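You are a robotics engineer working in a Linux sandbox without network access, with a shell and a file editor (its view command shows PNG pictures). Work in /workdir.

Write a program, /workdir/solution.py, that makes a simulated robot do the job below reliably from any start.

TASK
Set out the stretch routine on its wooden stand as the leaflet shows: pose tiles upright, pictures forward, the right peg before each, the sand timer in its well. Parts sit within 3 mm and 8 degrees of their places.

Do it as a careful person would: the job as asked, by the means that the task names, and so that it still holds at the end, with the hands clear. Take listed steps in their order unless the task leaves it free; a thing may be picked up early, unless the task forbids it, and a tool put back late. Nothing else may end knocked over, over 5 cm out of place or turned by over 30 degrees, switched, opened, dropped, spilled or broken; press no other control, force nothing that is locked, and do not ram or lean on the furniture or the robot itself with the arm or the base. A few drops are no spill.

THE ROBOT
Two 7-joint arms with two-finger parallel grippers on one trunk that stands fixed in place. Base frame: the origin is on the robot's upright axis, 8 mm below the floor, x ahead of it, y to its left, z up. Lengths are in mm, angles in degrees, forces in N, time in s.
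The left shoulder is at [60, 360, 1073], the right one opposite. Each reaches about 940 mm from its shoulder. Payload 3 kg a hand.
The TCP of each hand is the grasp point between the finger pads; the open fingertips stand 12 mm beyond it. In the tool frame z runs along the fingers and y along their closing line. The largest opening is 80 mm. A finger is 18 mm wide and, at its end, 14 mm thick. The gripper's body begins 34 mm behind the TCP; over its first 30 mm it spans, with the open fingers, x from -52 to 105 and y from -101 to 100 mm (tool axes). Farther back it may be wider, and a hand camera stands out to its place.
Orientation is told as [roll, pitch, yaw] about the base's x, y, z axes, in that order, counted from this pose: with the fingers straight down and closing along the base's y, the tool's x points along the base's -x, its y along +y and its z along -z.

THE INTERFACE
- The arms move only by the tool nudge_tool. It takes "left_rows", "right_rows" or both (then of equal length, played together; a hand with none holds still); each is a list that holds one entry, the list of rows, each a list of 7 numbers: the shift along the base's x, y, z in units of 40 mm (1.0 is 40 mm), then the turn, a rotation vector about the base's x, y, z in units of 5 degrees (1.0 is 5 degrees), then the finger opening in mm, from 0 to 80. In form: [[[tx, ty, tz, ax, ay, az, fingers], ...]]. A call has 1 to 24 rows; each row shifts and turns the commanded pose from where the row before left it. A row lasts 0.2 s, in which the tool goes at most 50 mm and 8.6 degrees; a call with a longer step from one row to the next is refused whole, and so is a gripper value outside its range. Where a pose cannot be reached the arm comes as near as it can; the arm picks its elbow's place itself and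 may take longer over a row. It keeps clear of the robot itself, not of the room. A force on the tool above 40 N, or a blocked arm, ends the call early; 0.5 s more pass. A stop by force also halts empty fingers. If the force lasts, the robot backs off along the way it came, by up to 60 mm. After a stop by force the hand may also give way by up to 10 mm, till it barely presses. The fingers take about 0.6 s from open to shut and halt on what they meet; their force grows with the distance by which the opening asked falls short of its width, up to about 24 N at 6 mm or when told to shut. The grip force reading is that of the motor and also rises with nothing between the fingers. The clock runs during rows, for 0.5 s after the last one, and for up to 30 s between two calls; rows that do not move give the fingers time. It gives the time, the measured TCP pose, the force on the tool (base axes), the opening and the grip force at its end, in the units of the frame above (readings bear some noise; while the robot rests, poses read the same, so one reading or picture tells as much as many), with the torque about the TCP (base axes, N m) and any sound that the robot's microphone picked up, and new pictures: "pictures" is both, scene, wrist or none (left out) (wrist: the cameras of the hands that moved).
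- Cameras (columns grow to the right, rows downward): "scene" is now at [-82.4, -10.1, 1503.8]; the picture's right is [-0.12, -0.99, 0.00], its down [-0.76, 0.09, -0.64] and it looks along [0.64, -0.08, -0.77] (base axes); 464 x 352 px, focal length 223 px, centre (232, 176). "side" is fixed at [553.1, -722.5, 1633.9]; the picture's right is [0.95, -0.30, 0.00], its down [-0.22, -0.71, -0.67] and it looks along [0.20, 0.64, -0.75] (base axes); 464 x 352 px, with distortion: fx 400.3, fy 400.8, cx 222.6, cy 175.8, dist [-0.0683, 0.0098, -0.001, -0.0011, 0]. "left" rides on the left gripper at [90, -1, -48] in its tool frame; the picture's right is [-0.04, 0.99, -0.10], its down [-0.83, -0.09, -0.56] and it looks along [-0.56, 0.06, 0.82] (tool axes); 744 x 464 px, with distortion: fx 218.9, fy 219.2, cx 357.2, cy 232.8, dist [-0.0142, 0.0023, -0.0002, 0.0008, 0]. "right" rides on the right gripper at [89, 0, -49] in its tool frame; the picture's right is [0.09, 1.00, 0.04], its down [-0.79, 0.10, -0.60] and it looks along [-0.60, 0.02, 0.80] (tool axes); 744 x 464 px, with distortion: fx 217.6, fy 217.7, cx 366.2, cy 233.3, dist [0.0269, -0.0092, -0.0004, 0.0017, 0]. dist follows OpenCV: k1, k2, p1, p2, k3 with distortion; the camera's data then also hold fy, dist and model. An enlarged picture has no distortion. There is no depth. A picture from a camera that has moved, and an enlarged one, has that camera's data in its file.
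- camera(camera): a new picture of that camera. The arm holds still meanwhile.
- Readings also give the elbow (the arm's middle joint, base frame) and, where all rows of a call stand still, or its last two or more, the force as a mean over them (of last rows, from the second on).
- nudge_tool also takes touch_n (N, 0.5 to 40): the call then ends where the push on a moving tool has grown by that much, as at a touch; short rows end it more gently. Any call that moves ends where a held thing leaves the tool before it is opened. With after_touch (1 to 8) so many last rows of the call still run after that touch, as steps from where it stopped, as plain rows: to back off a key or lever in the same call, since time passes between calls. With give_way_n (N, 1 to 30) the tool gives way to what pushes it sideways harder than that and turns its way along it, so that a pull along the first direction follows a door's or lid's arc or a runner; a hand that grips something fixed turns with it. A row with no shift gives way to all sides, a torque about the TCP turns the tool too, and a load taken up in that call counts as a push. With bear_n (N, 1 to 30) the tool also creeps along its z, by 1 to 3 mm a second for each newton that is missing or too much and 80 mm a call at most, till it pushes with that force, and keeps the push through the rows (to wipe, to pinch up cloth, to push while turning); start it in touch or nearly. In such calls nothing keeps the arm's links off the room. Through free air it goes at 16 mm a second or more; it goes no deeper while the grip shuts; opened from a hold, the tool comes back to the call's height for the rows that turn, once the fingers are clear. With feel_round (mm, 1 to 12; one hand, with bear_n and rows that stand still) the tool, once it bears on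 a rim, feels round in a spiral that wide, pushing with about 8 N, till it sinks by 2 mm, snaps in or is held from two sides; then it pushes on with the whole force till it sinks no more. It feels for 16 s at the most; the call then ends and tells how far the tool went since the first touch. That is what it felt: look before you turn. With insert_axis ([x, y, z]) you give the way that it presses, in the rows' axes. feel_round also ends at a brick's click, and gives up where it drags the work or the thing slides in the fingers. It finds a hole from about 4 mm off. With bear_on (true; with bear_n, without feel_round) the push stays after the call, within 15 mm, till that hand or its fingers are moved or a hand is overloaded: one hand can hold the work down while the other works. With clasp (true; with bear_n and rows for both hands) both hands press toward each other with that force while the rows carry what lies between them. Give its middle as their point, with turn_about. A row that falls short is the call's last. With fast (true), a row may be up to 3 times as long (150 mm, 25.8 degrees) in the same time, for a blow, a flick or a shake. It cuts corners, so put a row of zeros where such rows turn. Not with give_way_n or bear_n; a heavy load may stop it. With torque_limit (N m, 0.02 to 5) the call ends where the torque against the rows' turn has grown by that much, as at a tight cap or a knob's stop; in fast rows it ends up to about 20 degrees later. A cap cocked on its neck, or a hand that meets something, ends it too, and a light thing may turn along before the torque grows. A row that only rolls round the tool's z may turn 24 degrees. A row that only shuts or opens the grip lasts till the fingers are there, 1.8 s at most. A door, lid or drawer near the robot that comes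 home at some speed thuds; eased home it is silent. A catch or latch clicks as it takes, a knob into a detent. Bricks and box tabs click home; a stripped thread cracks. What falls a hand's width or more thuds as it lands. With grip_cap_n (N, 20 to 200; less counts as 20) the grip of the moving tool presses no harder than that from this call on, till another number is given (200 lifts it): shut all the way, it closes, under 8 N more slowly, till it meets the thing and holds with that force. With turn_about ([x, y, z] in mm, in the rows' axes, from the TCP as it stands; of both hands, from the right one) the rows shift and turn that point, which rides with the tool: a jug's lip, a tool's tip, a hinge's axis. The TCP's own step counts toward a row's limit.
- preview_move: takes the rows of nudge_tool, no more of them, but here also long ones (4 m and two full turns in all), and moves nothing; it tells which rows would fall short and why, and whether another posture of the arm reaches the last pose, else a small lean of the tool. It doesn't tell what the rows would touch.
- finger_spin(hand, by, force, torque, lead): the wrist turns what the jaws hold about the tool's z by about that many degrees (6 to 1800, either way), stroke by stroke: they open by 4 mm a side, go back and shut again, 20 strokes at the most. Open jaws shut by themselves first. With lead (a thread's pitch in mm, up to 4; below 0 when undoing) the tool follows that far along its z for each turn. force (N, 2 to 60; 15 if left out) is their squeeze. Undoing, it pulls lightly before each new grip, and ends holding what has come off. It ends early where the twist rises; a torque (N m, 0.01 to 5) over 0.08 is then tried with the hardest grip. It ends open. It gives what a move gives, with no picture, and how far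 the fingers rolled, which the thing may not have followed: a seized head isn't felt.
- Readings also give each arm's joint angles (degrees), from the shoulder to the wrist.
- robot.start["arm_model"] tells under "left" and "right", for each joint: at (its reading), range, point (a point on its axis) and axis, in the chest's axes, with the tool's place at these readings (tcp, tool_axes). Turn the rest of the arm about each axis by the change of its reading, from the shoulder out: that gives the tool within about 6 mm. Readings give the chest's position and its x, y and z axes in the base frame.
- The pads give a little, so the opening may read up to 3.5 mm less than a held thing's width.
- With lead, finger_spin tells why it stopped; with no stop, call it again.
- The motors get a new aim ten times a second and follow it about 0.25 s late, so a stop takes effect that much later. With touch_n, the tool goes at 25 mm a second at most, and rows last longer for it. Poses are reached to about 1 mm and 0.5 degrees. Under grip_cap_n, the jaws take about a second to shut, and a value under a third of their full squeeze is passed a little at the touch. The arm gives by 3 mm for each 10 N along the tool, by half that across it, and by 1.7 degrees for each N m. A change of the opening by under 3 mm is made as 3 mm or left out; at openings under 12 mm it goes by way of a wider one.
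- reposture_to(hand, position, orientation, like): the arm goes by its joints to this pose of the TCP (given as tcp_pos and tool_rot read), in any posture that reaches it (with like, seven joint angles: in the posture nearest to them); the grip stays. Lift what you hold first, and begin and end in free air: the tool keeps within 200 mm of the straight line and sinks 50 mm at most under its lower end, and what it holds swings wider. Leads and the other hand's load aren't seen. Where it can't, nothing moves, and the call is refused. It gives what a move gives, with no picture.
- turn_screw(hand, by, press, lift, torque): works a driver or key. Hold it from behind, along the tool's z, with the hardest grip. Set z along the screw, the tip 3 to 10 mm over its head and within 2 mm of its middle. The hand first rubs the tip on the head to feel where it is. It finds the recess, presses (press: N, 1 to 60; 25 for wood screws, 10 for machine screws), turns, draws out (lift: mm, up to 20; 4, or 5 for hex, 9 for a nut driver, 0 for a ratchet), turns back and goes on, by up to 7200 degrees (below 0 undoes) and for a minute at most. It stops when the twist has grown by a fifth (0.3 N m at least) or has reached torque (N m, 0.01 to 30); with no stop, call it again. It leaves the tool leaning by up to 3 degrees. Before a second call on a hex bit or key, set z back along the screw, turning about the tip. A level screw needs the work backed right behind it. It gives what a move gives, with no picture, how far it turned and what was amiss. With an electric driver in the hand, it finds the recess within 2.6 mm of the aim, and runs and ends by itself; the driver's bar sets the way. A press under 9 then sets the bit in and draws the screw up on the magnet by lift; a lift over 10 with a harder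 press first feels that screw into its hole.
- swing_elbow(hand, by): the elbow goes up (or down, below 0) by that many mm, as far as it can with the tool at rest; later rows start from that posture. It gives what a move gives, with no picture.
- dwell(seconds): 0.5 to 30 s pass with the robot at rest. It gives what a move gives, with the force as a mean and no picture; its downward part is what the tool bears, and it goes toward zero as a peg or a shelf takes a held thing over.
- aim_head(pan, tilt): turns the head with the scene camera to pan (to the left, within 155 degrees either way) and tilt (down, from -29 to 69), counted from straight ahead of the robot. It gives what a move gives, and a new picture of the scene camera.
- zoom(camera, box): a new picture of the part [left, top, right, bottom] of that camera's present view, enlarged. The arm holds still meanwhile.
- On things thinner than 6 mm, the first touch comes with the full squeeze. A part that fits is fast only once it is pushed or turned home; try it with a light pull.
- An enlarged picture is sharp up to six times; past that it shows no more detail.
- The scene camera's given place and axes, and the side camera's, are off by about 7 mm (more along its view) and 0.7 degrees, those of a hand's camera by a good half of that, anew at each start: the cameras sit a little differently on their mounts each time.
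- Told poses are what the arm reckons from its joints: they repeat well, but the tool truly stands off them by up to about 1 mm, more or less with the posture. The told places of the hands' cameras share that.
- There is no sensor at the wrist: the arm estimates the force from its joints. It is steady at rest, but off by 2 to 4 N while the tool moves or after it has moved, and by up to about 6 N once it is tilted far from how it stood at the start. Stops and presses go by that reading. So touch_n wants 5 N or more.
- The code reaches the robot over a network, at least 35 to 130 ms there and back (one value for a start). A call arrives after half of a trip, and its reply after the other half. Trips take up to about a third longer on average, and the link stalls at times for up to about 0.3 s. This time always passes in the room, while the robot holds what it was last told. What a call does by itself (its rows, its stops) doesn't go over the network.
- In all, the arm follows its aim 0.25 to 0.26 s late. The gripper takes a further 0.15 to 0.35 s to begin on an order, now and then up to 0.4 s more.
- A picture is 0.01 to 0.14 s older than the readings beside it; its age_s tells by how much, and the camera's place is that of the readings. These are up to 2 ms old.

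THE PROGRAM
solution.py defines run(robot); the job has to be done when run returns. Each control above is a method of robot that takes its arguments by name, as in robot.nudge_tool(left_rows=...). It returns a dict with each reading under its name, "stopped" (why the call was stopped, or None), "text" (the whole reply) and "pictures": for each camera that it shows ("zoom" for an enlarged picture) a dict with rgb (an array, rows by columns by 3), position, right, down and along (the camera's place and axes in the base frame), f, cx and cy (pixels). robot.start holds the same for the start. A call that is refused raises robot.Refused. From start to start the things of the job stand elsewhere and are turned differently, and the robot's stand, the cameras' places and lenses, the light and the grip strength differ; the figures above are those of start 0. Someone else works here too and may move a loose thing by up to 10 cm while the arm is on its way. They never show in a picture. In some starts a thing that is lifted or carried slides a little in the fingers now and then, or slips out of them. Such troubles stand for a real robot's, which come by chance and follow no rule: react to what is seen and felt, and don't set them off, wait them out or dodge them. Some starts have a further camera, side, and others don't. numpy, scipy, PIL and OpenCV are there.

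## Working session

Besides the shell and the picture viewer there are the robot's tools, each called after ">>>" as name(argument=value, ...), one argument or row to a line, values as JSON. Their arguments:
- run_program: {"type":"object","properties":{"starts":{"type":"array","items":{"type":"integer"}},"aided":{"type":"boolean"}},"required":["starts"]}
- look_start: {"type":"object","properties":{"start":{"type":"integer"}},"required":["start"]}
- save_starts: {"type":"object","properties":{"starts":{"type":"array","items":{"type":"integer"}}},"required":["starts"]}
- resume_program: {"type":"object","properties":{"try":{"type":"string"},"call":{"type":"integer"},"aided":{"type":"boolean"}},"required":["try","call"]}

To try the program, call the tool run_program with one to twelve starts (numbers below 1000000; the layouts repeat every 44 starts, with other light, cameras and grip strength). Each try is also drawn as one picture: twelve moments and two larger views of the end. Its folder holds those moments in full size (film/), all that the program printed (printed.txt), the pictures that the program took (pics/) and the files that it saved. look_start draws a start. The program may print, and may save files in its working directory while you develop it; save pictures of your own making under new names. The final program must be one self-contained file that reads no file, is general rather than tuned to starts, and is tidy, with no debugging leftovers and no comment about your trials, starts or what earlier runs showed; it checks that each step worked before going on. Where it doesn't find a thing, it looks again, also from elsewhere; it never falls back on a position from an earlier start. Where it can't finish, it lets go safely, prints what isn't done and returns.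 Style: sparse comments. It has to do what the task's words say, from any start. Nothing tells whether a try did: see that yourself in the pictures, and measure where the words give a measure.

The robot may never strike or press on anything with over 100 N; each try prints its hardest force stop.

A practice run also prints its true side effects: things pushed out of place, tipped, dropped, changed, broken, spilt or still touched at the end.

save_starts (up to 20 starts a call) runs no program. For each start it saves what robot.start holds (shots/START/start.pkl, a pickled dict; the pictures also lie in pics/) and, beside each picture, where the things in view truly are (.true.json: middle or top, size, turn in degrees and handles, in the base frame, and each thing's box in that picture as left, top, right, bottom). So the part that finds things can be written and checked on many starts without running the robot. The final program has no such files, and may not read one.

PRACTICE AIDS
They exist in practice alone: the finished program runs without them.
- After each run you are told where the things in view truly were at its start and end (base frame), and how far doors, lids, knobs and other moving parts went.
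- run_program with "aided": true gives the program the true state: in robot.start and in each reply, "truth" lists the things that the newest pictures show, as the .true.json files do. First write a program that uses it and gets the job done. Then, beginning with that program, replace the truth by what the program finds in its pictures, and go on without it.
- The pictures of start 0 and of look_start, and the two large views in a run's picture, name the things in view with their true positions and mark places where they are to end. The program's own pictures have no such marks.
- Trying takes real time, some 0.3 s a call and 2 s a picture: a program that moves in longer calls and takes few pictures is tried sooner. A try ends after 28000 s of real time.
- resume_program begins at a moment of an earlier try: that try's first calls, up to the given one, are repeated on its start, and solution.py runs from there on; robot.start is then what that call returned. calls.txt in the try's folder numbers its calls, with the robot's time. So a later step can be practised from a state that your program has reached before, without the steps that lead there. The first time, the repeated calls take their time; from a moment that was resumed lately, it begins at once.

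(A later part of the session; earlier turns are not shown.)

View /workdir/tmp/a.png

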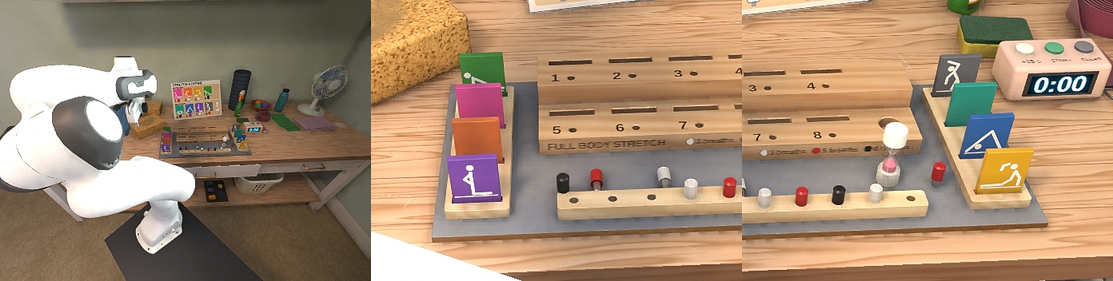

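```bash
cd /workdir && wc -l src/*.py && cat src/f_arm.py
```

```text
   102 src/a_base.py
   134 src/b_parts.py
   219 src/c_view.py
   109 src/d_leaflet.py
   180 src/d_see.py
    39 src/dev_tail.py
   157 src/e_scene.py
   180 src/f_arm.py
   283 src/g_plan.py
   611 src/h_job.py
  2014 total


# ---------------------------------------------------------------- the arms

TOOL_DOWN = np.diag([-1.0, 1.0, -1.0, 1.0])
UPPER_ARM, FOREARM, WRIST_OFFSET, TOOL_LENGTH = 326.5, 392.5, 88, 207
REACH, FOLDED = 940, 250
REST_JOINTS = (-10, -34, -11, 146, -7, 67, -106)


def swing_of(tools):
    """The rotation vector that leans the fingers from straight down to where they point."""
    along = tools[..., :3, 2]
    return unit(np.cross(-UP, along)) * angle(-UP, along)[..., None]


def across(vectors, axes):
    return unit(vectors - axes * np.sum(vectors * axes, -1, keepdims=True))


class Arm:
    def __init__(self, robot, name):
        self.robot, self.name, self.camera = robot, name, Camera(robot, name)
        self.side = 1 if name == 'left' else -1
        self.shoulder = np.add(robot.start['chest position'],
                               robot.start['arm_model'][name]['point'][0])
        self.face(0)
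        self.read(robot.start)
        self.aim, self.opening = self.pose, 80.0
        self.part = self.held = self.apparent = self.taken = None

    def face(self, bearing):
        """Notes which way the work lies; an arm on that side rests farther out, clear of it."""
        out, axis = max(self.side * bearing, 0), pose(self.shoulder)
        self.bearing, self.rest_joints = bearing, np.subtract(REST_JOINTS, (0, 0, out, 0, 0, 0, 0))
        self.rest = (axis @ level(0, 0, 0, self.side * out) @ inverse(axis)
                     @ level(400, 500 * self.side, 1100, -90 * self.side) @ TOOL_DOWN)

    def read(self, reply):
        turn = Rotation.from_euler('xyz', reply[self.name + '_tool_rot'], degrees=True)
        self.pose = pose(reply[self.name + '_tcp_pos'], turn.as_rotvec(degrees=True)) @ TOOL_DOWN
        self.width = reply[self.name + '_width']
        self.joints = np.array(reply[self.name + '_joint angles'])
        self.force = np.array(reply[self.name + '_force'])  # dev

    def twist_of(self, tools):
        """The turn about the fingers, counted from the bearing the way that this wrist can wind."""
        yaw = yaw_of(pose(turn=-swing_of(tools)) @ tools @ TOOL_DOWN) - self.bearing
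        return self.side * ((self.side * yaw + 255) % 360 - 255)

    def to_wrist(self, tools):
        along = tools[..., :3, 2]
        flange = tools[..., :3, 3] - TOOL_LENGTH * along - self.shoulder
        return flange - WRIST_OFFSET * across(flange, along)

    def spare_reach(self, tools):
        return UPPER_ARM + FOREARM - norm(self.to_wrist(tools))

    def within_reach(self, tool, spare):
        while self.spare_reach(tool) < spare:
            tool = shifted(tool, across(self.shoulder - tool[:3, 3], UP))
        while norm(self.to_wrist(tool)) < FOLDED + spare:
            tool = shifted(tool, across(tool[:3, 3] - self.shoulder, UP))
        return tool

    def strain(self, tools):
        """How awkward each of the poses is with the elbow up; infinite where it is out of reach."""
        spans = norm(self.to_wrist(np.array([tools, shifted(tools, 50 * UP)])))
        spare = np.minimum(UPPER_ARM + FOREARM - spans, spans - FOLDED).min(0)
        span, way = spans[0, :, None], unit(self.to_wrist(tools))
        cosine = (FOREARM ** 2 + span ** 2 - UPPER_ARM ** 2) / (2 * FOREARM * span)
        dip = np.arccos(cosine.clip(-1, 1))
        forearm = way * np.cos(dip) - across(UP, way) * np.sin(dip)
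        local = np.einsum('ni,nij->nj', forearm, tools[:, :3, :3])
        roll = angle(across(tools[:, :3, 2], forearm), across(-UP, forearm))
        bend = angle(local, UP)
        wound = (self.side * np.degrees(np.arctan2(local[:, 1], -local[:, 0])) + 135) % 360 - 180
        possible = ((spare > 4) & (abs(wound) < 150) & (tools[:, 2, 2] < -0.1)
                    & (abs(self.side * self.twist_of(tools) + 75) < 165))
        strain = ((1 - spare / 25).clip(0) ** 2 + (1 - bend / 20).clip(0)
                  + (roll / 100 - 1).clip(0) * 2 + (abs(wound) / 135 - 1).clip(0) * 5
                  + (tools[:, 2, 2] + 0.4).clip(0) * 12 + 0.05 * (1 - tools[:, 0, 0]))
        return np.where(possible, strain, np.inf)

    def between(self, start, end, step=40):
        """Poses a row apart that lead from start to end, slower at both ends."""
        first, last = (np.r_[tool[:3, 3], swing_of(tool), self.twist_of(tool) + self.bearing]
                       for tool in (start, end))
        change = last - first
        rows = max(norm(change[:3]) / step, (norm(change[3:6]) + abs(change[6])) / 8, 1)
        shares = np.cumsum([0.4] + [1] * int(np.ceil(rows - 0.8)) + [0.4])
        values = first + change * (shares / shares[-1])[:, None]
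        return list(pose(values[:, :3], values[:, 3:6]) @ level(0, 0, 0, values[:, 6]) @ TOOL_DOWN)

    def path(self, stops, step=40):
        tools = []
        for start, end in zip((self.aim, *stops), stops):
            if abs(end - start).max() > 1e-3:
                tools += self.between(start, end, step) + [end]
        return tools or [self.aim]

    def rows(self, tools):
        rows = [[*((b[:3, 3] - a[:3, 3]) / 40).tolist(), *(turn_of(b @ inverse(a)) / 5).tolist(),
                 float(self.opening)] for a, b in zip([self.aim] + tools, tools)]
        return {self.name + '_rows': [rows]}

    def reaches(self, *stops):
        tools = []
        for start, end in zip((self.aim, *stops), stops):
            way = self.between(start, end)
            tools += way[::-int(np.ceil(len(way) / (24 // len(stops))))][::-1]
        return 'fall short' not in self.robot.preview_move(**self.rows(tools))['text']

    def play(self, tools, **options):
        """Goes through the poses, one a row; tells why it stopped early, or None."""
        for first in range(0, len(tools), 24):
            batch = tools[first:first + 24]
            reply = self.robot.nudge_tool(**self.rows(batch), **options)
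            self.read(reply)
            self.aim = batch[-1]
            astray = self.miss() > 8 and 'touch_n' not in options
            stopped = reply['stopped'] or ('out of reach' if astray else None)
            if stopped:
                self.aim = self.pose
                break
        if self.part and self.width < self.opening + 3:
            lost, self.part = self.part, None
            raise Trouble(f'the {lost} has slipped out of the fingers')
        return stopped

    def miss(self):
        off = inverse(self.aim) @ self.pose
        return max(norm(off[:3, 3]), 1.5 * norm(turn_of(off)))

    def go(self, *stops, step=40):
        """Goes through free air by way of the stops."""
        for _ in range(2):
            if stopped := self.play(self.path(stops, step)):
                raise Trouble(f'the {self.name} arm did not get there: {stopped}')
            if self.miss() < 1:
                # Each arrival scatters a little, so the reckoned aim follows the readings slowly.
                off = inverse(self.aim) @ self.pose
                self.aim = self.aim @ pose(0.3 * off[:3, 3], 0.3 * turn_of(off))
                return
            self.aim, stops = self.pose, stops[-1:]

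    def feel(self, target, force):
        """Goes slowly to the target or till it pushes with the force; tells how far is left."""
        way = unit(target[:3, 3] - self.aim[:3, 3])
        self.play(self.path([target], step=4), touch_n=force)
        return (target[:3, 3] - self.pose[:3, 3]) @ way

    def wiggle(self):
        """Presses the held part down lightly while shifting and turning it to and fro."""
        foot = pose((self.pose @ self.held)[:3, 3])
        x, y, yaw = np.sin(np.outer((2, 1, 3), np.linspace(0, 2 * np.pi, 22)))
        self.play(list(foot @ level(1.5 * x, 1.5 * y, -3, 3 * yaw) @ inverse(foot) @ self.pose))

    def set_fingers(self, opening):
        """Opens or shuts the fingers, and stops pressing down."""
        self.opening = float(np.clip(opening, 0, 80))
        self.play([shifted(self.aim, max(self.pose[2, 3] - self.aim[2, 3], 0) * UP)] * 2)

    def rests(self):
        return norm(self.aim[:3, 3] - self.rest[:3, 3]) < 5

    def unwind(self):
        """From free air, brings the joints back to their usual posture at rest."""
        if not self.rests() or abs(self.joints - self.rest_joints).max() > 12:
            with suppress(self.robot.Refused):
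                self.read(self.robot.reposture_to(
                    hand=self.name, position=self.rest[:3, 3].tolist(),
                    orientation=[0, 0, float(yaw_of(self.rest @ TOOL_DOWN))],
                    like=self.rest_joints.tolist()))
                self.aim = self.pose

    def look(self):
        view = self.camera.look()
        view.hand = placed(finger_boxes(self.width + 4) + PALM_BOXES[:2], self.pose)
        return view
```

```bash
cd /workdir && cat src/h_job.py
```

```text
# ---------------------------------------------------------------- the job

BEARINGS = (0, 45, -45, 22, -22, 68, -68, 90, -90)
# Where the left hand takes pictures from (the right one mirrored): x, y, z, lean and twist.
CALIBRATION_POSTS = [(50, 0, 140, 15, 0), (0, 70, 140, 25, -90), (-20, 0, 140, 10, -180),
                     (30, 0, 135, 50, -180)]
SURVEY_POSTS = [(110, 140, 150, 30, -180), (-40, 60, 150, 30, -180), (-140, 190, 150, 30, -180)]
SEATED = (2.5, 6)
PECKS = [(0, 0), (1.6, 0), (-1.6, 0), (0, 1.6), (0, -1.6), (3.2, 0), (-3.2, 0)]


class Job:
    def __init__(self, robot):
        self.robot = robot
        self.arms = self.both_arms = [Arm(robot, name) for name in ('left', 'right')]
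        self.head = Camera(robot, 'scene')
        self.scene = self.planner = None
        self.goals, self.mishaps, self.doubted, self.put_aside = {}, [], [], []
        self.setbacks, self.impasses = Counter(), 0

    # Moving about

    def too_near(self, arm, tools, opening=None):
        """Which of the poses bring the hand or its load too near to something."""
        obstacles = self.scene.solids() + self.scene.keep_outs() if self.scene else []
        bodies = [(hand_boxes(arm.width), 10)]
        if opening is not None:
            bodies.append((finger_boxes(opening), 10))
        if arm.part:
            kind = arm.part.kind
            bodies.append((placed(kind.boxes, arm.held), 10 if kind is PEG else 16))
        near = np.zeros(tools.size // 16, bool)
        for boxes, sag in bodies:
            near[gaps(shifted(tools.reshape(-1, 4, 4), -sag * UP), boxes, obstacles, 8)[0]] = True
        return near.reshape(tools.shape[:-2])

    def way(self, arm, *ends, opening=None):
        """Stops that lead to above each of the ends, every leg just over what lies under it."""
        stops = []
        for leg in zip((arm.aim, *ends), ends):
            for height in min(tool[2, 3] for tool in leg) + np.arange(0, 240, 8):
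                first, last = (arm.within_reach(shifted(tool, max(height - tool[2, 3], 0) * UP), 3)
                               for tool in leg)
                tools = np.array([first] + arm.between(first, last, 15))
                if not self.too_near(arm, tools, opening).any():
                    break
            stops += [first, last]
        return stops

    def travel(self, arm, end):
        arm.go(*self.way(arm, end), end)

    def fall_risks(self, arm, legs):
        """For each row of poses, how bad it is for a load: long, high or near the table's edge."""
        rises, blocked = np.zeros(legs.shape[:-3]), np.ones(legs.shape[:-3], bool)
        while blocked.any():
            raised = shifted(legs[blocked], rises[blocked, None, None] * UP)
            blocked[blocked] = self.too_near(arm, raised).any(1)
            rises += 12 * blocked
        feet = (inverse(self.scene.mat.pose) @ legs @ arm.held)[..., :3, 3]
        exposure = 1 + (OPEN_GROUND[0][0] - feet[..., 0]).clip(0).mean(-1) / 20
        steps = np.diff(legs[..., :3, :], axis=-3)
        lengths = np.sum(norm(steps[..., 3]) + 170 * norm(steps[..., 0]), -1)
        lengths += (110 + rises + 90 * (rises > 0)) * (lengths > 1)
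        return lengths * exposure * (0.2 + ((feet[..., 0, 2] + rises) / 80) ** 2)

    def way_out(self, arm, tool, turns):
        """Stops that take a load to the open ground before the stand, where it is to be turned.

        They lead round tall things where that is safer than to pass over them.
        """
        mat = self.scene.mat.pose
        start = apply(inverse(mat) @ tool @ arm.held, arm.part.kind.heart)
        ends = (start.clip(*OPEN_GROUND) + grid([0], range(-80, 81, 40), [0])).clip(*OPEN_GROUND)
        routes = np.array([[(0, 0), (lane, first * y), (lane, last * y), (x, y), (x, y)]
                           for x, y, _ in np.unique(ends, axis=0) - start
                           for lane in range(-100, 121, 20)
                           for first, last in ((0, 0), (0, 1), (0.5, 0.5), (0.5, 1), (1, 1))])
        shifts = np.linspace(routes[:, :-1], routes[:, 1:], len(turns), axis=2) @ mat[:3, :2].T
        legs = pose(shifts) @ np.broadcast_arrays(tool, tool, tool, pose(tool[:3, 3], turns))
        beyond = (10 - arm.spare_reach(legs[:, 1:, 0])).clip(0)
        best = legs[np.argmin(self.fall_risks(arm, legs).sum(1) + 20 * beyond.max(1))]
        return [leg[-1] for leg in best if norm((leg[-1] - leg[0])[:3, 3]) > 1]

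    def low_way(self, arm, end):
        """A way for a load, by the open ground unless it is short."""
        if norm((end - arm.aim)[:2, 3]) < 80 and norm(turn_of(inverse(end) @ arm.aim)) < 20:
            return self.way(arm, end)
        turns = turn_of(np.array(arm.between(arm.aim, end)))
        turns = turns[np.linspace(0, len(turns) - 1, 9).astype(int)]
        out, back = (self.way_out(arm, tool, turns) for tool in (arm.aim, end))
        return self.way(arm, *out, *back[::-1], end)

    def park(self, but=None):
        for arm in self.both_arms:
            if arm is not but and not arm.rests():
                try:
                    self.travel(arm, arm.rest)
                except Trouble:
                    raised = shifted(arm.pose, (arm.rest - arm.pose)[2, 3] * UP)
                    arm.go(arm.within_reach(raised, 40))
                arm.unwind()

    def look_from(self, arm, frame, post):
        x, y, z, lean, twist = post
        tool = frame @ pose((x, y * arm.side, z), (0, -lean, 0)) @ level(0, 0, 0, twist * arm.side)
        self.park(but=arm)
        with suppress(Trouble):
            self.travel(arm, arm.within_reach(tool @ TOOL_DOWN, 25))
        return arm.look()

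    # Looking things over

    def face_stand(self):
        """Looks round for the stand and picks the arms that reach it; gives its rough pose."""
        for (tilt, turn), bearing in itertools.product(((40, 12), (50, 30)), BEARINGS):
            wide = View(self.robot.aim_head(pan=bearing, tilt=tilt)['pictures']['scene'], self.head)
            ahead = level(0, 0, 0, bearing) @ pose((750, 0, 810))
            view = self.head.zoom(wide, apply(ahead, grid((-150, 300), (-400, 400), [20])))
            stand = find_stand(view, ahead, (180, 220, 25, turn))
            if stand is not None:
                for arm in self.both_arms:
                    arm.face(bearing)
                away = {arm: norm((stand[:3, 3] - arm.shoulder)[:2]) for arm in self.both_arms}
                self.arms = [arm for arm in away if away[arm] <= max(min(away.values()), REACH)]
                return stand
        raise Trouble('the stand is not to be seen')

    def head_views(self, frame):
        self.park()
        wide = self.head.look()
        halves = [grid((-160, 150), (-10 * side, 340 * side), (0, 70)) for side in (1, -1)]
        return [self.head.zoom(wide, apply(frame, half)) for half in halves]

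    def sight_stand(self, stand, posts):
        """Views of the stand from the head and from the posts, each with the digits in it."""
        sightings = [(view, find_digits(view, stand, [])) for view in self.head_views(stand)]
        for arm, post in itertools.product(self.arms, posts):
            view = self.look_from(arm, stand, post)
            seen = find_stand(view, stand, (45, 36, 25, 3))
            sightings.append((view, {} if seen is None else find_digits(view, seen, [])))
        return sightings

    def calibrate_cameras(self):
        for rise in (0, 20, 40):
            self.park()
            stand = self.face_stand()
            cameras = [self.head] + [arm.camera for arm in self.arms]
            sightings = self.sight_stand(stand, np.add(CALIBRATION_POSTS, (0, 0, rise, 0, 0)))
            stand, views = calibrate(sightings, cameras, stand), [view for view, _ in sightings]
            sightings = [(view, find_digits(view, stand, [])) for view in views]
            stand = calibrate(sightings, cameras, stand)
            agreeing = Counter(view.camera for view, digits in sightings
                               if len(fitting_digits(view, digits, stand)) >= 2)
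            if all(agreeing[camera] >= least for camera, least in zip(cameras, (1, 3, 3))):
                break
            for camera in cameras:
                camera.mount = np.eye(4)
        else:
            raise Trouble('the cameras do not agree on where the stand is')
        bare = apply(stand, grid((-60, -50, -40), np.arange(-130, 150, 10), [0]))
        for camera in cameras:
            camera.grey = np.median(np.concatenate(
                [sample(view.rgb, view.project(bare[view.sees(bare, placed(STAND.boxes, stand))]))
                 for view in views if view.camera is camera]), axis=0)
        note('calibrated', stand, {c.name: (c.mount, c.grey) for c in cameras}, [len(d) for _, d in sightings])
        self.scene = Scene(stand)
        self.planner = Planner(self.scene, self.arms, self.mishaps)

    def leaflet_views(self):
        mat = self.scene.mat.pose
        self.park()
        for spread in (270, 420):
            behind = apply(mat, grid((250, 450), (-spread, spread), (0, 280)))
            yield self.head.zoom(self.head.look(), behind)
        for arm in self.arms:
            yield self.look_from(arm, mat, (0, 0, 170, 25, 0))

    def read_routine(self):
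        for view in self.leaflet_views():
            routine = read_leaflet(view, apply(self.scene.mat.pose, (350, 0, 130)))
            if routine:
                tiles = [Part(TILE, colour, figure=figure) for colour, figure, _ in routine]
                pegs = [Part(PEG, colour) for _, _, colour in routine]
                timer = [Part(TIMER, 'white')]
                self.scene.parts = tiles + timer + pegs
                self.goals = {seat: part.colour for parts in (tiles, pegs, timer)
                              for seat, part in zip(self.scene.sockets[parts[0].kind], parts)}
                return
        raise Trouble('the leaflet cannot be read')

    def survey(self, retry):
        """Looks from all round, from other places in a retry, and finds everything anew."""
        scene = self.scene
        posts = SURVEY_POSTS + retry * RANDOM.uniform(-15, 15, (3, 5)) * (1, 1, 0, 0, 0)
        if len(self.arms) == 1:
            posts = np.concatenate([posts * (1, -1, 1, 1, 1), posts[::-1]])
        views = [self.look_from(arm, scene.mat.pose, post)
                 for arm in sorted(self.arms, key=Arm.rests) for post in posts]
        views += self.head_views(scene.mat.pose)
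        scene.move(scene.stand, follow_stand(views, scene.stand.pose, scene.others()))
        scene.find(views, least=0.48 - 0.02 * retry)
        for fixture in scene.racks + [scene.strip]:
            fixture.pose = refine(fixture, fixture.pose, views, scene.solids(fixture), ON_A_TOP)
        note('survey', [(str(p), p.pose) for p in scene.parts + scene.fixtures])

    def check_place(self, part, view):
        """Makes sure that a part is still where it was, as far as the view shows that place."""
        shifts, blockers = grid(*[np.arange(-12, 13, 1.5)] * 2, [0]), self.scene.solids(part)
        poses, near = pose(shifts) @ part.pose, norm(shifts) < 3.1
        hits, counts = np.add(evidence(part, poses, [view], blockers),
                              edge_evidence(part, poses, view, blockers))
        scores = hits / (counts + 10)
        note('there', str(part), counts[near].min(), scores[near].max(), scores.max(), view.mm_per_pixel(part.pose[:3, 3]))
        if counts[near].min() > 40 and scores[near].max() < max(0.3, scores.max() - 0.12):
            # A doubt is raised once for each place; if the survey finds the part there, that holds.
            if not any(norm(part.pose[:3, 3] - place) < 3 for place in self.doubted):
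                self.doubted.append(part.pose[:3, 3])
                raise Trouble(f'the {part} does not seem to be where it was')

    # Taking and putting

    def reach_for(self, move, opening):
        """Brings the hand to just above the part and looks at it; gives the corrected tool pose."""
        arm, part, scene, rise = move.arm, move.part, self.scene, approach(move.part, move.tool)
        grip, above = inverse(part.pose) @ move.tool, shifted(move.tool, rise)
        self.park(but=arm)
        first, last = self.way(arm, above, opening=opening)
        arm.go(first)
        arm.set_fingers(opening)
        arm.go(last, above)
        view = arm.look()
        for other in scene.parts:
            if other is part or (other.boxes and not scene.socket_of(other)
                                 and norm(other.pose[:3, 3] - arm.pose[:3, 3]) < 200):
                self.check_place(other, view)
        turnable = part.kind is TILE or abs(part.pose[2, 2]) < 0.9
        part.pose = refine(part, part.pose, [view], scene.solids(part),
                           (2, 2, 0.2, 0.2, 0.2, 3 if turnable else 0.01))
        note('seen', str(part), part.pose)
        arm.go(shifted(part.pose @ grip, rise - 8 * unit(rise)))
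        return part.pose @ grip

    def drag(self, move):
        arm = move.arm
        note('drag', str(move.part), move.cost, arm.name, move.tool, move.drag)
        self.setbacks[move.part] += 1
        self.mishaps.append((arm, move.tool, 1))
        short = arm.feel(shifted(self.reach_for(move, 0), -6 * UP), 6)
        note('pressed', short, arm.force)
        if 1 < short < 10:
            arm.play([shifted(arm.pose, -2 * UP)] * 2)
            arm.feel(shifted(arm.aim, move.drag), 14)
            note('dragged', 0, arm.force)
        arm.go(shifted(arm.aim, 25 * UP), step=10)

    def grasp(self, move):
        arm, part, rise = move.arm, move.part, approach(move.part, move.tool)
        opening = self.planner.opening(move)
        tool = self.reach_for(move, opening)
        short = arm.feel(tool, 8)
        if short > 3:
            arm.go(shifted(arm.aim, rise))
            raise Trouble(f'the hand met something on its way to the {part}')
        arm.set_fingers(move.width - SQUEEZE)
        note('gripped', str(part), short, arm.width, arm.force)
        if not -4 < arm.width - move.width < 2:
            arm.set_fingers(opening)
            arm.go(shifted(arm.aim, rise), step=8)
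            raise Trouble(f'the fingers did not get hold of the {part}')
        off = inverse(arm.pose) @ tool
        arm.held = pose(off[:3, 3] * (1, 0, 1), turn_of(off) * (0, 1, 0)) @ move.held
        arm.part, arm.taken, part.pose = part, arm.pose, None

    def take(self, move):
        """Lifts the part, unless the arm cannot reach both ends of the move or the hold is poor."""
        arm, (_, seat, spin) = move.arm, self.planner.put(move, move.held, move.onward)
        stops = [shifted(move.tool, approach(move.part, move.tool)), move.tool,
                 seat.pose @ spin @ inverse(move.held)]
        note('move', str(move.part), move.cost, arm.name, move.width, move.tool, str(seat.fixture), seat.pose)
        self.park(but=arm)
        if not arm.reaches(*stops):
            self.mishaps.append((arm, stops[2 if arm.reaches(*stops[:2]) else 1], np.inf))
< truncated lines 286-307 >
...('carry on')
            arm.go(shifted(arm.aim, 10 * UP), step=7)
            return True
        self.let_go(arm, origin)
        if stuck or not self.scene.socket_of(move.part):
            raise Trouble(f'the {move.part} could not be lifted safely')
        return False

    def holds_well(self, arm, move):
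        self.check_hold(arm, arm.look())
        pads, before = (apply(inverse(held), 3 * UP) for held in (arm.held, move.held))
        kind = arm.part.kind
        return norm(pads - before) < 5 or (abs(pads - kind.heart) < kind.half).all()

    @staticmethod
    def close_up(arm, view):
        if arm.part.kind is not PEG:
            return view
        around = apply(arm.pose @ arm.held, grid((-20, 20), (-20, 20), (-14, 40)))
        return arm.camera.zoom(view, around)

    def check_hold(self, arm, view):
        """Notes how the part has slid between the fingers; downward is the likeliest way."""
        view, blockers = self.close_up(arm, view), self.scene.solids()
        slides = grid(np.arange(-22, 23), [0], np.arange(-22, 23))
        slides = slides[norm(slides) < (12 if arm.part.kind is PEG else 30)]
        downs = unit(np.linspace(-arm.taken[2, :3], -arm.pose[2, :3], 9) * (1, 0, 1))
        along = slides @ downs.T
        askew = np.sqrt((norm(slides) ** 2 - abs(along).max(1) ** 2).clip(0))
        doubt = 0.035 + 0.08 * (along.max(1) < 0) + 0.06 * (askew - 0.8).clip(0, 2)
        scores = closeness(arm.part, arm.pose @ pose(slides) @ arm.apparent, view, blockers)
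        least = 4.5 if arm.part.kind is TILE else 2.1
        slide = slides[np.argmax(scores - doubt * (norm(slides) > least))]
        if norm(slide) > least:
            arm.held, arm.apparent = shifted(arm.held, slide), shifted(arm.apparent, slide)
        note('hold', str(arm.part), arm.pose @ arm.held, slide, scores[norm(slides) < 2.1].max(), scores.max())

    def check_tilt(self, arm):
        """Notes how the part has turned between the fingers; tells whether it has."""
        x, z, tilts = grid(range(-4, 5), range(-4, 5), range(-30, 31, 2)).T
        changes = level(x, 0, z) @ pose(turn=np.outer(tilts, (0, 1, 0)))
        scores = closeness(arm.part, arm.pose @ changes @ arm.apparent,
                           self.close_up(arm, arm.look()), self.scene.solids())
        best = np.argmax(scores - 0.07 * (tilts != 0))
        note('tilt', x[best], z[best], tilts[best], scores[tilts == 0].max(), scores.max())
        if tilts[best]:
            arm.held, arm.apparent = changes[best] @ arm.held, changes[best] @ arm.apparent
        return tilts[best] != 0

    def check_seat(self, seat, view, load):
        """Measures where the seat's fixture stands, by the same picture as the part in the hand."""
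        scene, fixture = self.scene, seat.fixture
        blockers = scene.solids(fixture) + load
        if fixture is scene.stand:
            digits = find_digits(view, fixture.pose, blockers)
            note('digits', list(digits))
            if len(digits) >= 2:
                scene.move(fixture, fit_stand(view, digits, fixture.pose, (2, 2, 0.7, 0.5)))
            elif not digits and len(find_digits(view, fixture.pose, blockers, 36)) >= 2:
                raise Trouble('the stand does not seem to be where it was')
        elif seat.depth:
            scene.move(fixture, refine(fixture, fixture.pose, [view], blockers, ON_A_TOP))
        note('seat', str(fixture), fixture.pose)

    def line_up(self, arm, seat, spin):
        """Brings the part to just above its seat; gives the tool's pose that seats it."""
        tool = seat.pose @ spin @ inverse(arm.held)
        arm.go(*self.low_way(arm, shifted(tool, (seat.depth + 20) * UP)))
        for _ in range(4):
            view = arm.look()
            self.check_hold(arm, view)
            self.check_seat(seat, view, placed(arm.part.kind.boxes, arm.pose @ arm.held))
            tool = seat.pose @ spin @ inverse(arm.held)
            above = shifted(tool, (seat.depth + 6) * UP)
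            off = arm.pose[:3, 3] - above[:3, 3]
            arm.go(shifted(above, np.clip(off[2], 0, 18) * UP), step=15)
            if norm(off) < 3:
                break
            if off[2] > 3 and arm.feel(above, 8) > 3:
                raise Trouble(f'the {arm.part} met something above its seat')
        return tool

    def lower(self, arm, seat, tool):
        """Lowers the part into its seat; where it meets the rim, it tries again a little aside."""
        sideways, rim = across(tool[:3, 1], UP), None
        for onward, aside in PECKS if seat.depth else PECKS[:1]:
            target = shifted(tool, onward * np.cross(sideways, UP) + aside * sideways - 2 * UP)
            if onward or aside:
                lifted = shifted(arm.pose, 3 * UP)
                arm.go(lifted, shifted(target, (lifted[2, 3] - target[2, 3]) * UP))
            short = arm.feel(target, 12 if seat.depth else 7) - 2
            note('lower', onward, aside, short, arm.force)
            if 2.5 < short < seat.depth - 0.5:
                arm.wiggle()
                short = arm.feel(target, 15) - 2
                note('lower', onward, aside, short, arm.force)
            if short < -1.2:
                short += arm.feel(shifted(target, -18 * UP), 7) - 18
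                note('lower', onward, aside, short, arm.force)
            if short < (min(seat.depth - 6, 5) if seat.depth else 8):
                return
            # Where the rim seems to sink, the part is giving way between the fingers.
            rim = rim or min(short, seat.depth)
            if short < rim - 2.5:
                break
        raise Trouble(f'the {arm.part} does not go into its seat')

    def put(self, move):
        """Seats the part; where that fails it goes elsewhere, and all is looked over anew."""
        arm, onward, trouble, failed = move.arm, move.onward, None, []
        for _ in range(3):
            cost, seat, spin = self.planner.put(move, arm.held, onward)
            try:
                if np.isfinite(cost):
                    self.lower(arm, seat, self.line_up(arm, seat, spin))
                    note('put', str(move.part), True, arm.force)
                    self.let_go(arm, seat.pose @ spin)
            except Trouble as failure:
                note('put', str(move.part), False, arm.force)
                trouble = failure
                if arm.part:
                    arm.go(shifted(arm.aim, 22 * UP), step=7)
                    if not self.check_tilt(arm):
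                        failed.append(seat.fixture)
                        self.mishaps.append((arm, seat.pose @ spin @ inverse(arm.held), 2))
            if not arm.part:
                break
            seats = self.scene.stopovers(move.part)
            costs = self.planner.onward(move.part, move.goals, seats)[1]
            onward = {seat: costs.get(seat, 20) + 10 * (seat.fixture in failed) for seat in seats}
        if trouble or arm.part:
            raise trouble or Trouble(f'there is no seat for the {move.part}')

    def set_down(self, arm):
        """Puts what the hand holds down as it is, on a free spot near the middle of the mat."""
        scene, part = self.scene, arm.part
        corners, spots = apply(arm.pose @ arm.held, part.kind.corners), scene.spots()[::23]
        tools = pose(spots - (*corners.mean(0)[:2], corners[:, 2].min())) @ arm.pose
        remoteness = norm(spots - apply(scene.mat.pose, (-50, 0, 0))) / 100
        for height in range(0, 60, 10):
            tools = shifted(tools, min(height, 10) * UP)
            costs = self.planner.hand_costs(part, tools, np.full(len(tools), arm.width))
            costs = costs[self.arms.index(arm)] + remoteness
            hovering = shifted(tools, 12 * UP) @ arm.held
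            costs[gaps(hovering, part.kind.boxes, scene.solids(), 8)[0]] += 10
            if np.isfinite(costs.min()):
                self.travel(arm, shifted(tools[costs.argmin()], 20 * UP))
                arm.feel(shifted(tools[costs.argmin()], -(height + 10) * UP), 7)
                return self.let_go(arm, arm.pose @ arm.held)
        raise Trouble(f'there is no room for the {part}')

    @staticmethod
    def let_go(arm, at):
        part, arm.part = arm.part, None
        part.pose = at
        arm.set_fingers(arm.opening + SQUEEZE + FINGER_PLAY)
        arm.go(shifted(arm.aim, approach(part, arm.aim)), step=10)

    def slide_stand(self, handle, by):
        """Slides the stand along its x; the tile in the given slot serves as a handle."""
        stand, tile = self.scene.stand, self.holder(handle)
        shift, slack = by * stand.pose[:3, 0], 5 * np.sign(by) * stand.pose[:3, 0]
        ends = shifted(tile.pose @ GRIPS[TILE].poses, shift + slack)
        move = self.planner.best_grip(tile, np.array([arm.strain(ends) for arm in self.arms]))
        if np.isinf(move.cost):
            raise Trouble('the stand cannot be taken hold of')
        self.mishaps.append((move.arm, move.tool, 0.2))
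        self.grasp(move)
        arm, start = move.arm, move.arm.aim
        short = arm.feel(shifted(start, shift + slack), 25)
        shift *= np.clip(1 - (short - 2) / abs(by), 0, 1)
        note('slid', by, short, arm.force)
        arm.go(shifted(start, shift), step=4)
        self.scene.move(stand, shifted(stand.pose, shift))
        self.let_go(arm, handle.pose)

    # The whole

    def holder(self, goal):
        """The part that sits rightly in a goal, if any."""
        for part in self.scene.parts:
            if (part.kind is goal.kind and part.colour == self.goals[goal] and part.pose is not None
                    and (goal.misfit(part.pose) < SEATED).all()):
                return part
        return None

    def open_goals(self, but=()):
        """The goals that are still to be filled, each with the parts that could fill it."""
        holders = {goal: self.holder(goal) for goal in self.goals}
        loose = [part for part in self.scene.parts
                 if part.pose is not None and part not in (*holders.values(), *but)]
        return [(goal, [part for part in loose if part.kind is goal.kind and part.colour == colour])
                for goal, colour in self.goals.items() if not holders[goal]]

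    def make_room(self, space, but=None):
        """A move that takes one of the parts in the space out of it, if there is one."""
        for part in self.scene.parts:
            if part is not but and self.put_aside.count(part) < 3:
                if touching(part.boxes, space, 2) and (move := self.planner.aside(part, space)):
                    self.put_aside.append(part)
                    return move
        return None

    def next_move(self, first=None):
        """A grip, else a move that makes room for one, else the same for a drag."""
        given_up = [part for part, count in self.setbacks.items() if count >= 10]
        pairs = self.open_goals(self.put_aside + given_up)
        pairs.sort(key=lambda pair: pair[0] is not first)
        stubborn = [(goal, [part for part in parts if self.setbacks[part] in (4, 7)])
                    for goal, parts in pairs]
        for kind, chosen in (DragPlanner, stubborn), (Planner, pairs), (DragPlanner, pairs):
            if move := kind(self.scene, self.arms, self.mishaps).choose(chosen):
                return move
            lenient = kind(self.scene, self.arms, self.mishaps, toll=3)
            if blocked := lenient.choose(chosen):
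                space = lenient.space(blocked)
                if not touching(self.scene.others(blocked.part), space, within=-0.5):
                    return blocked
                if move := self.make_room(space, but=blocked.part):
                    return move
        return self.planner.choose(self.open_goals(given_up))

    def shortfall(self):
        """How much nearer the stand has to be for the arms to reach its back row well."""
        bare = Planner(Scene(self.scene.mat.pose), self.arms, [])
        for pull in (0, 20, 28, 36):
            bare.scene.stand.pose = self.scene.mat.pose @ pose((-pull, 0, 0))
            slots = [seat.pose for seat in bare.scene.sockets[TILE][:4]]
            costs = bare.grip_costs(self.scene.parts[0], slots, GRIPS[TILE])[0] + GRIPS[TILE].costs
            if costs.min((0, 2, 3)).max() < 0.7:
                break
        return pull

    def step(self):
        """Does the next thing that there is to do; tells whether there was any."""
        scene, handle = self.scene, self.scene.sockets[TILE][6]
        pull = self.shortfall()
        busy = any(parts for _, parts in self.open_goals())
        # After an impasse the stand goes back, which widens the ground before it.
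        wanted = pull if busy and self.impasses in (0, 2) else 0
        off = (inverse(scene.stand.pose) @ scene.mat.pose)[0, 3] - wanted
        if not pull or abs(off) < 6:
            move = self.next_move()
        elif not self.holder(handle):
            move = self.next_move(first=handle)
        elif not (move := self.make_room([box((-32 + min(off, 0), -12), (-185, 185), (0, 24),
                                              scene.stand.pose)])):
            self.slide_stand(handle, off)
            self.survey(0)
            return True
        try:
            if move and move.drag is not None:
                self.drag(move)
                self.survey(0)
            elif move and self.take(move):
                self.put(move)
        except Trouble:
            self.setbacks[move.part] += 1
            self.mishaps.append((move.arm, move.tool, 0.5))
            raise
        self.impasses += busy and not move
        return bool(move)

    def clear_hands(self):
        for arm in self.arms:
            try:
                if arm.part:
                    self.set_down(arm)
            except Trouble:
                self.park()
                raise

    def set_out(self):
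        self.calibrate_cameras()
        self.read_routine()
        steps = idle = 0
        for _ in range(24):
            try:
                self.clear_hands()
                self.survey(retry=idle)
                idle += 1
                if self.scene.missing() and idle < 2:
                    continue
                while steps < 90 and self.step():
                    steps, idle = steps + 1, 0
            except (Trouble, self.robot.Refused) as trouble:
                print(trouble)
                note('trouble', str(trouble))
                idle = 0
            if idle >= (4 if self.open_goals() else 1):
                return


def run(robot):
    job = Job(robot)
    for stage in (job.set_out, job.clear_hands, job.park):
        try:
            stage()
        except (Trouble, robot.Refused) as trouble:
            print(trouble)
    if not job.goals:
        print('not done: nothing has been set out')
    for goal, colour in job.goals.items():
        if not job.holder(goal):
            print(f'not done: the {colour} {goal.kind.name} is not in its place')
```

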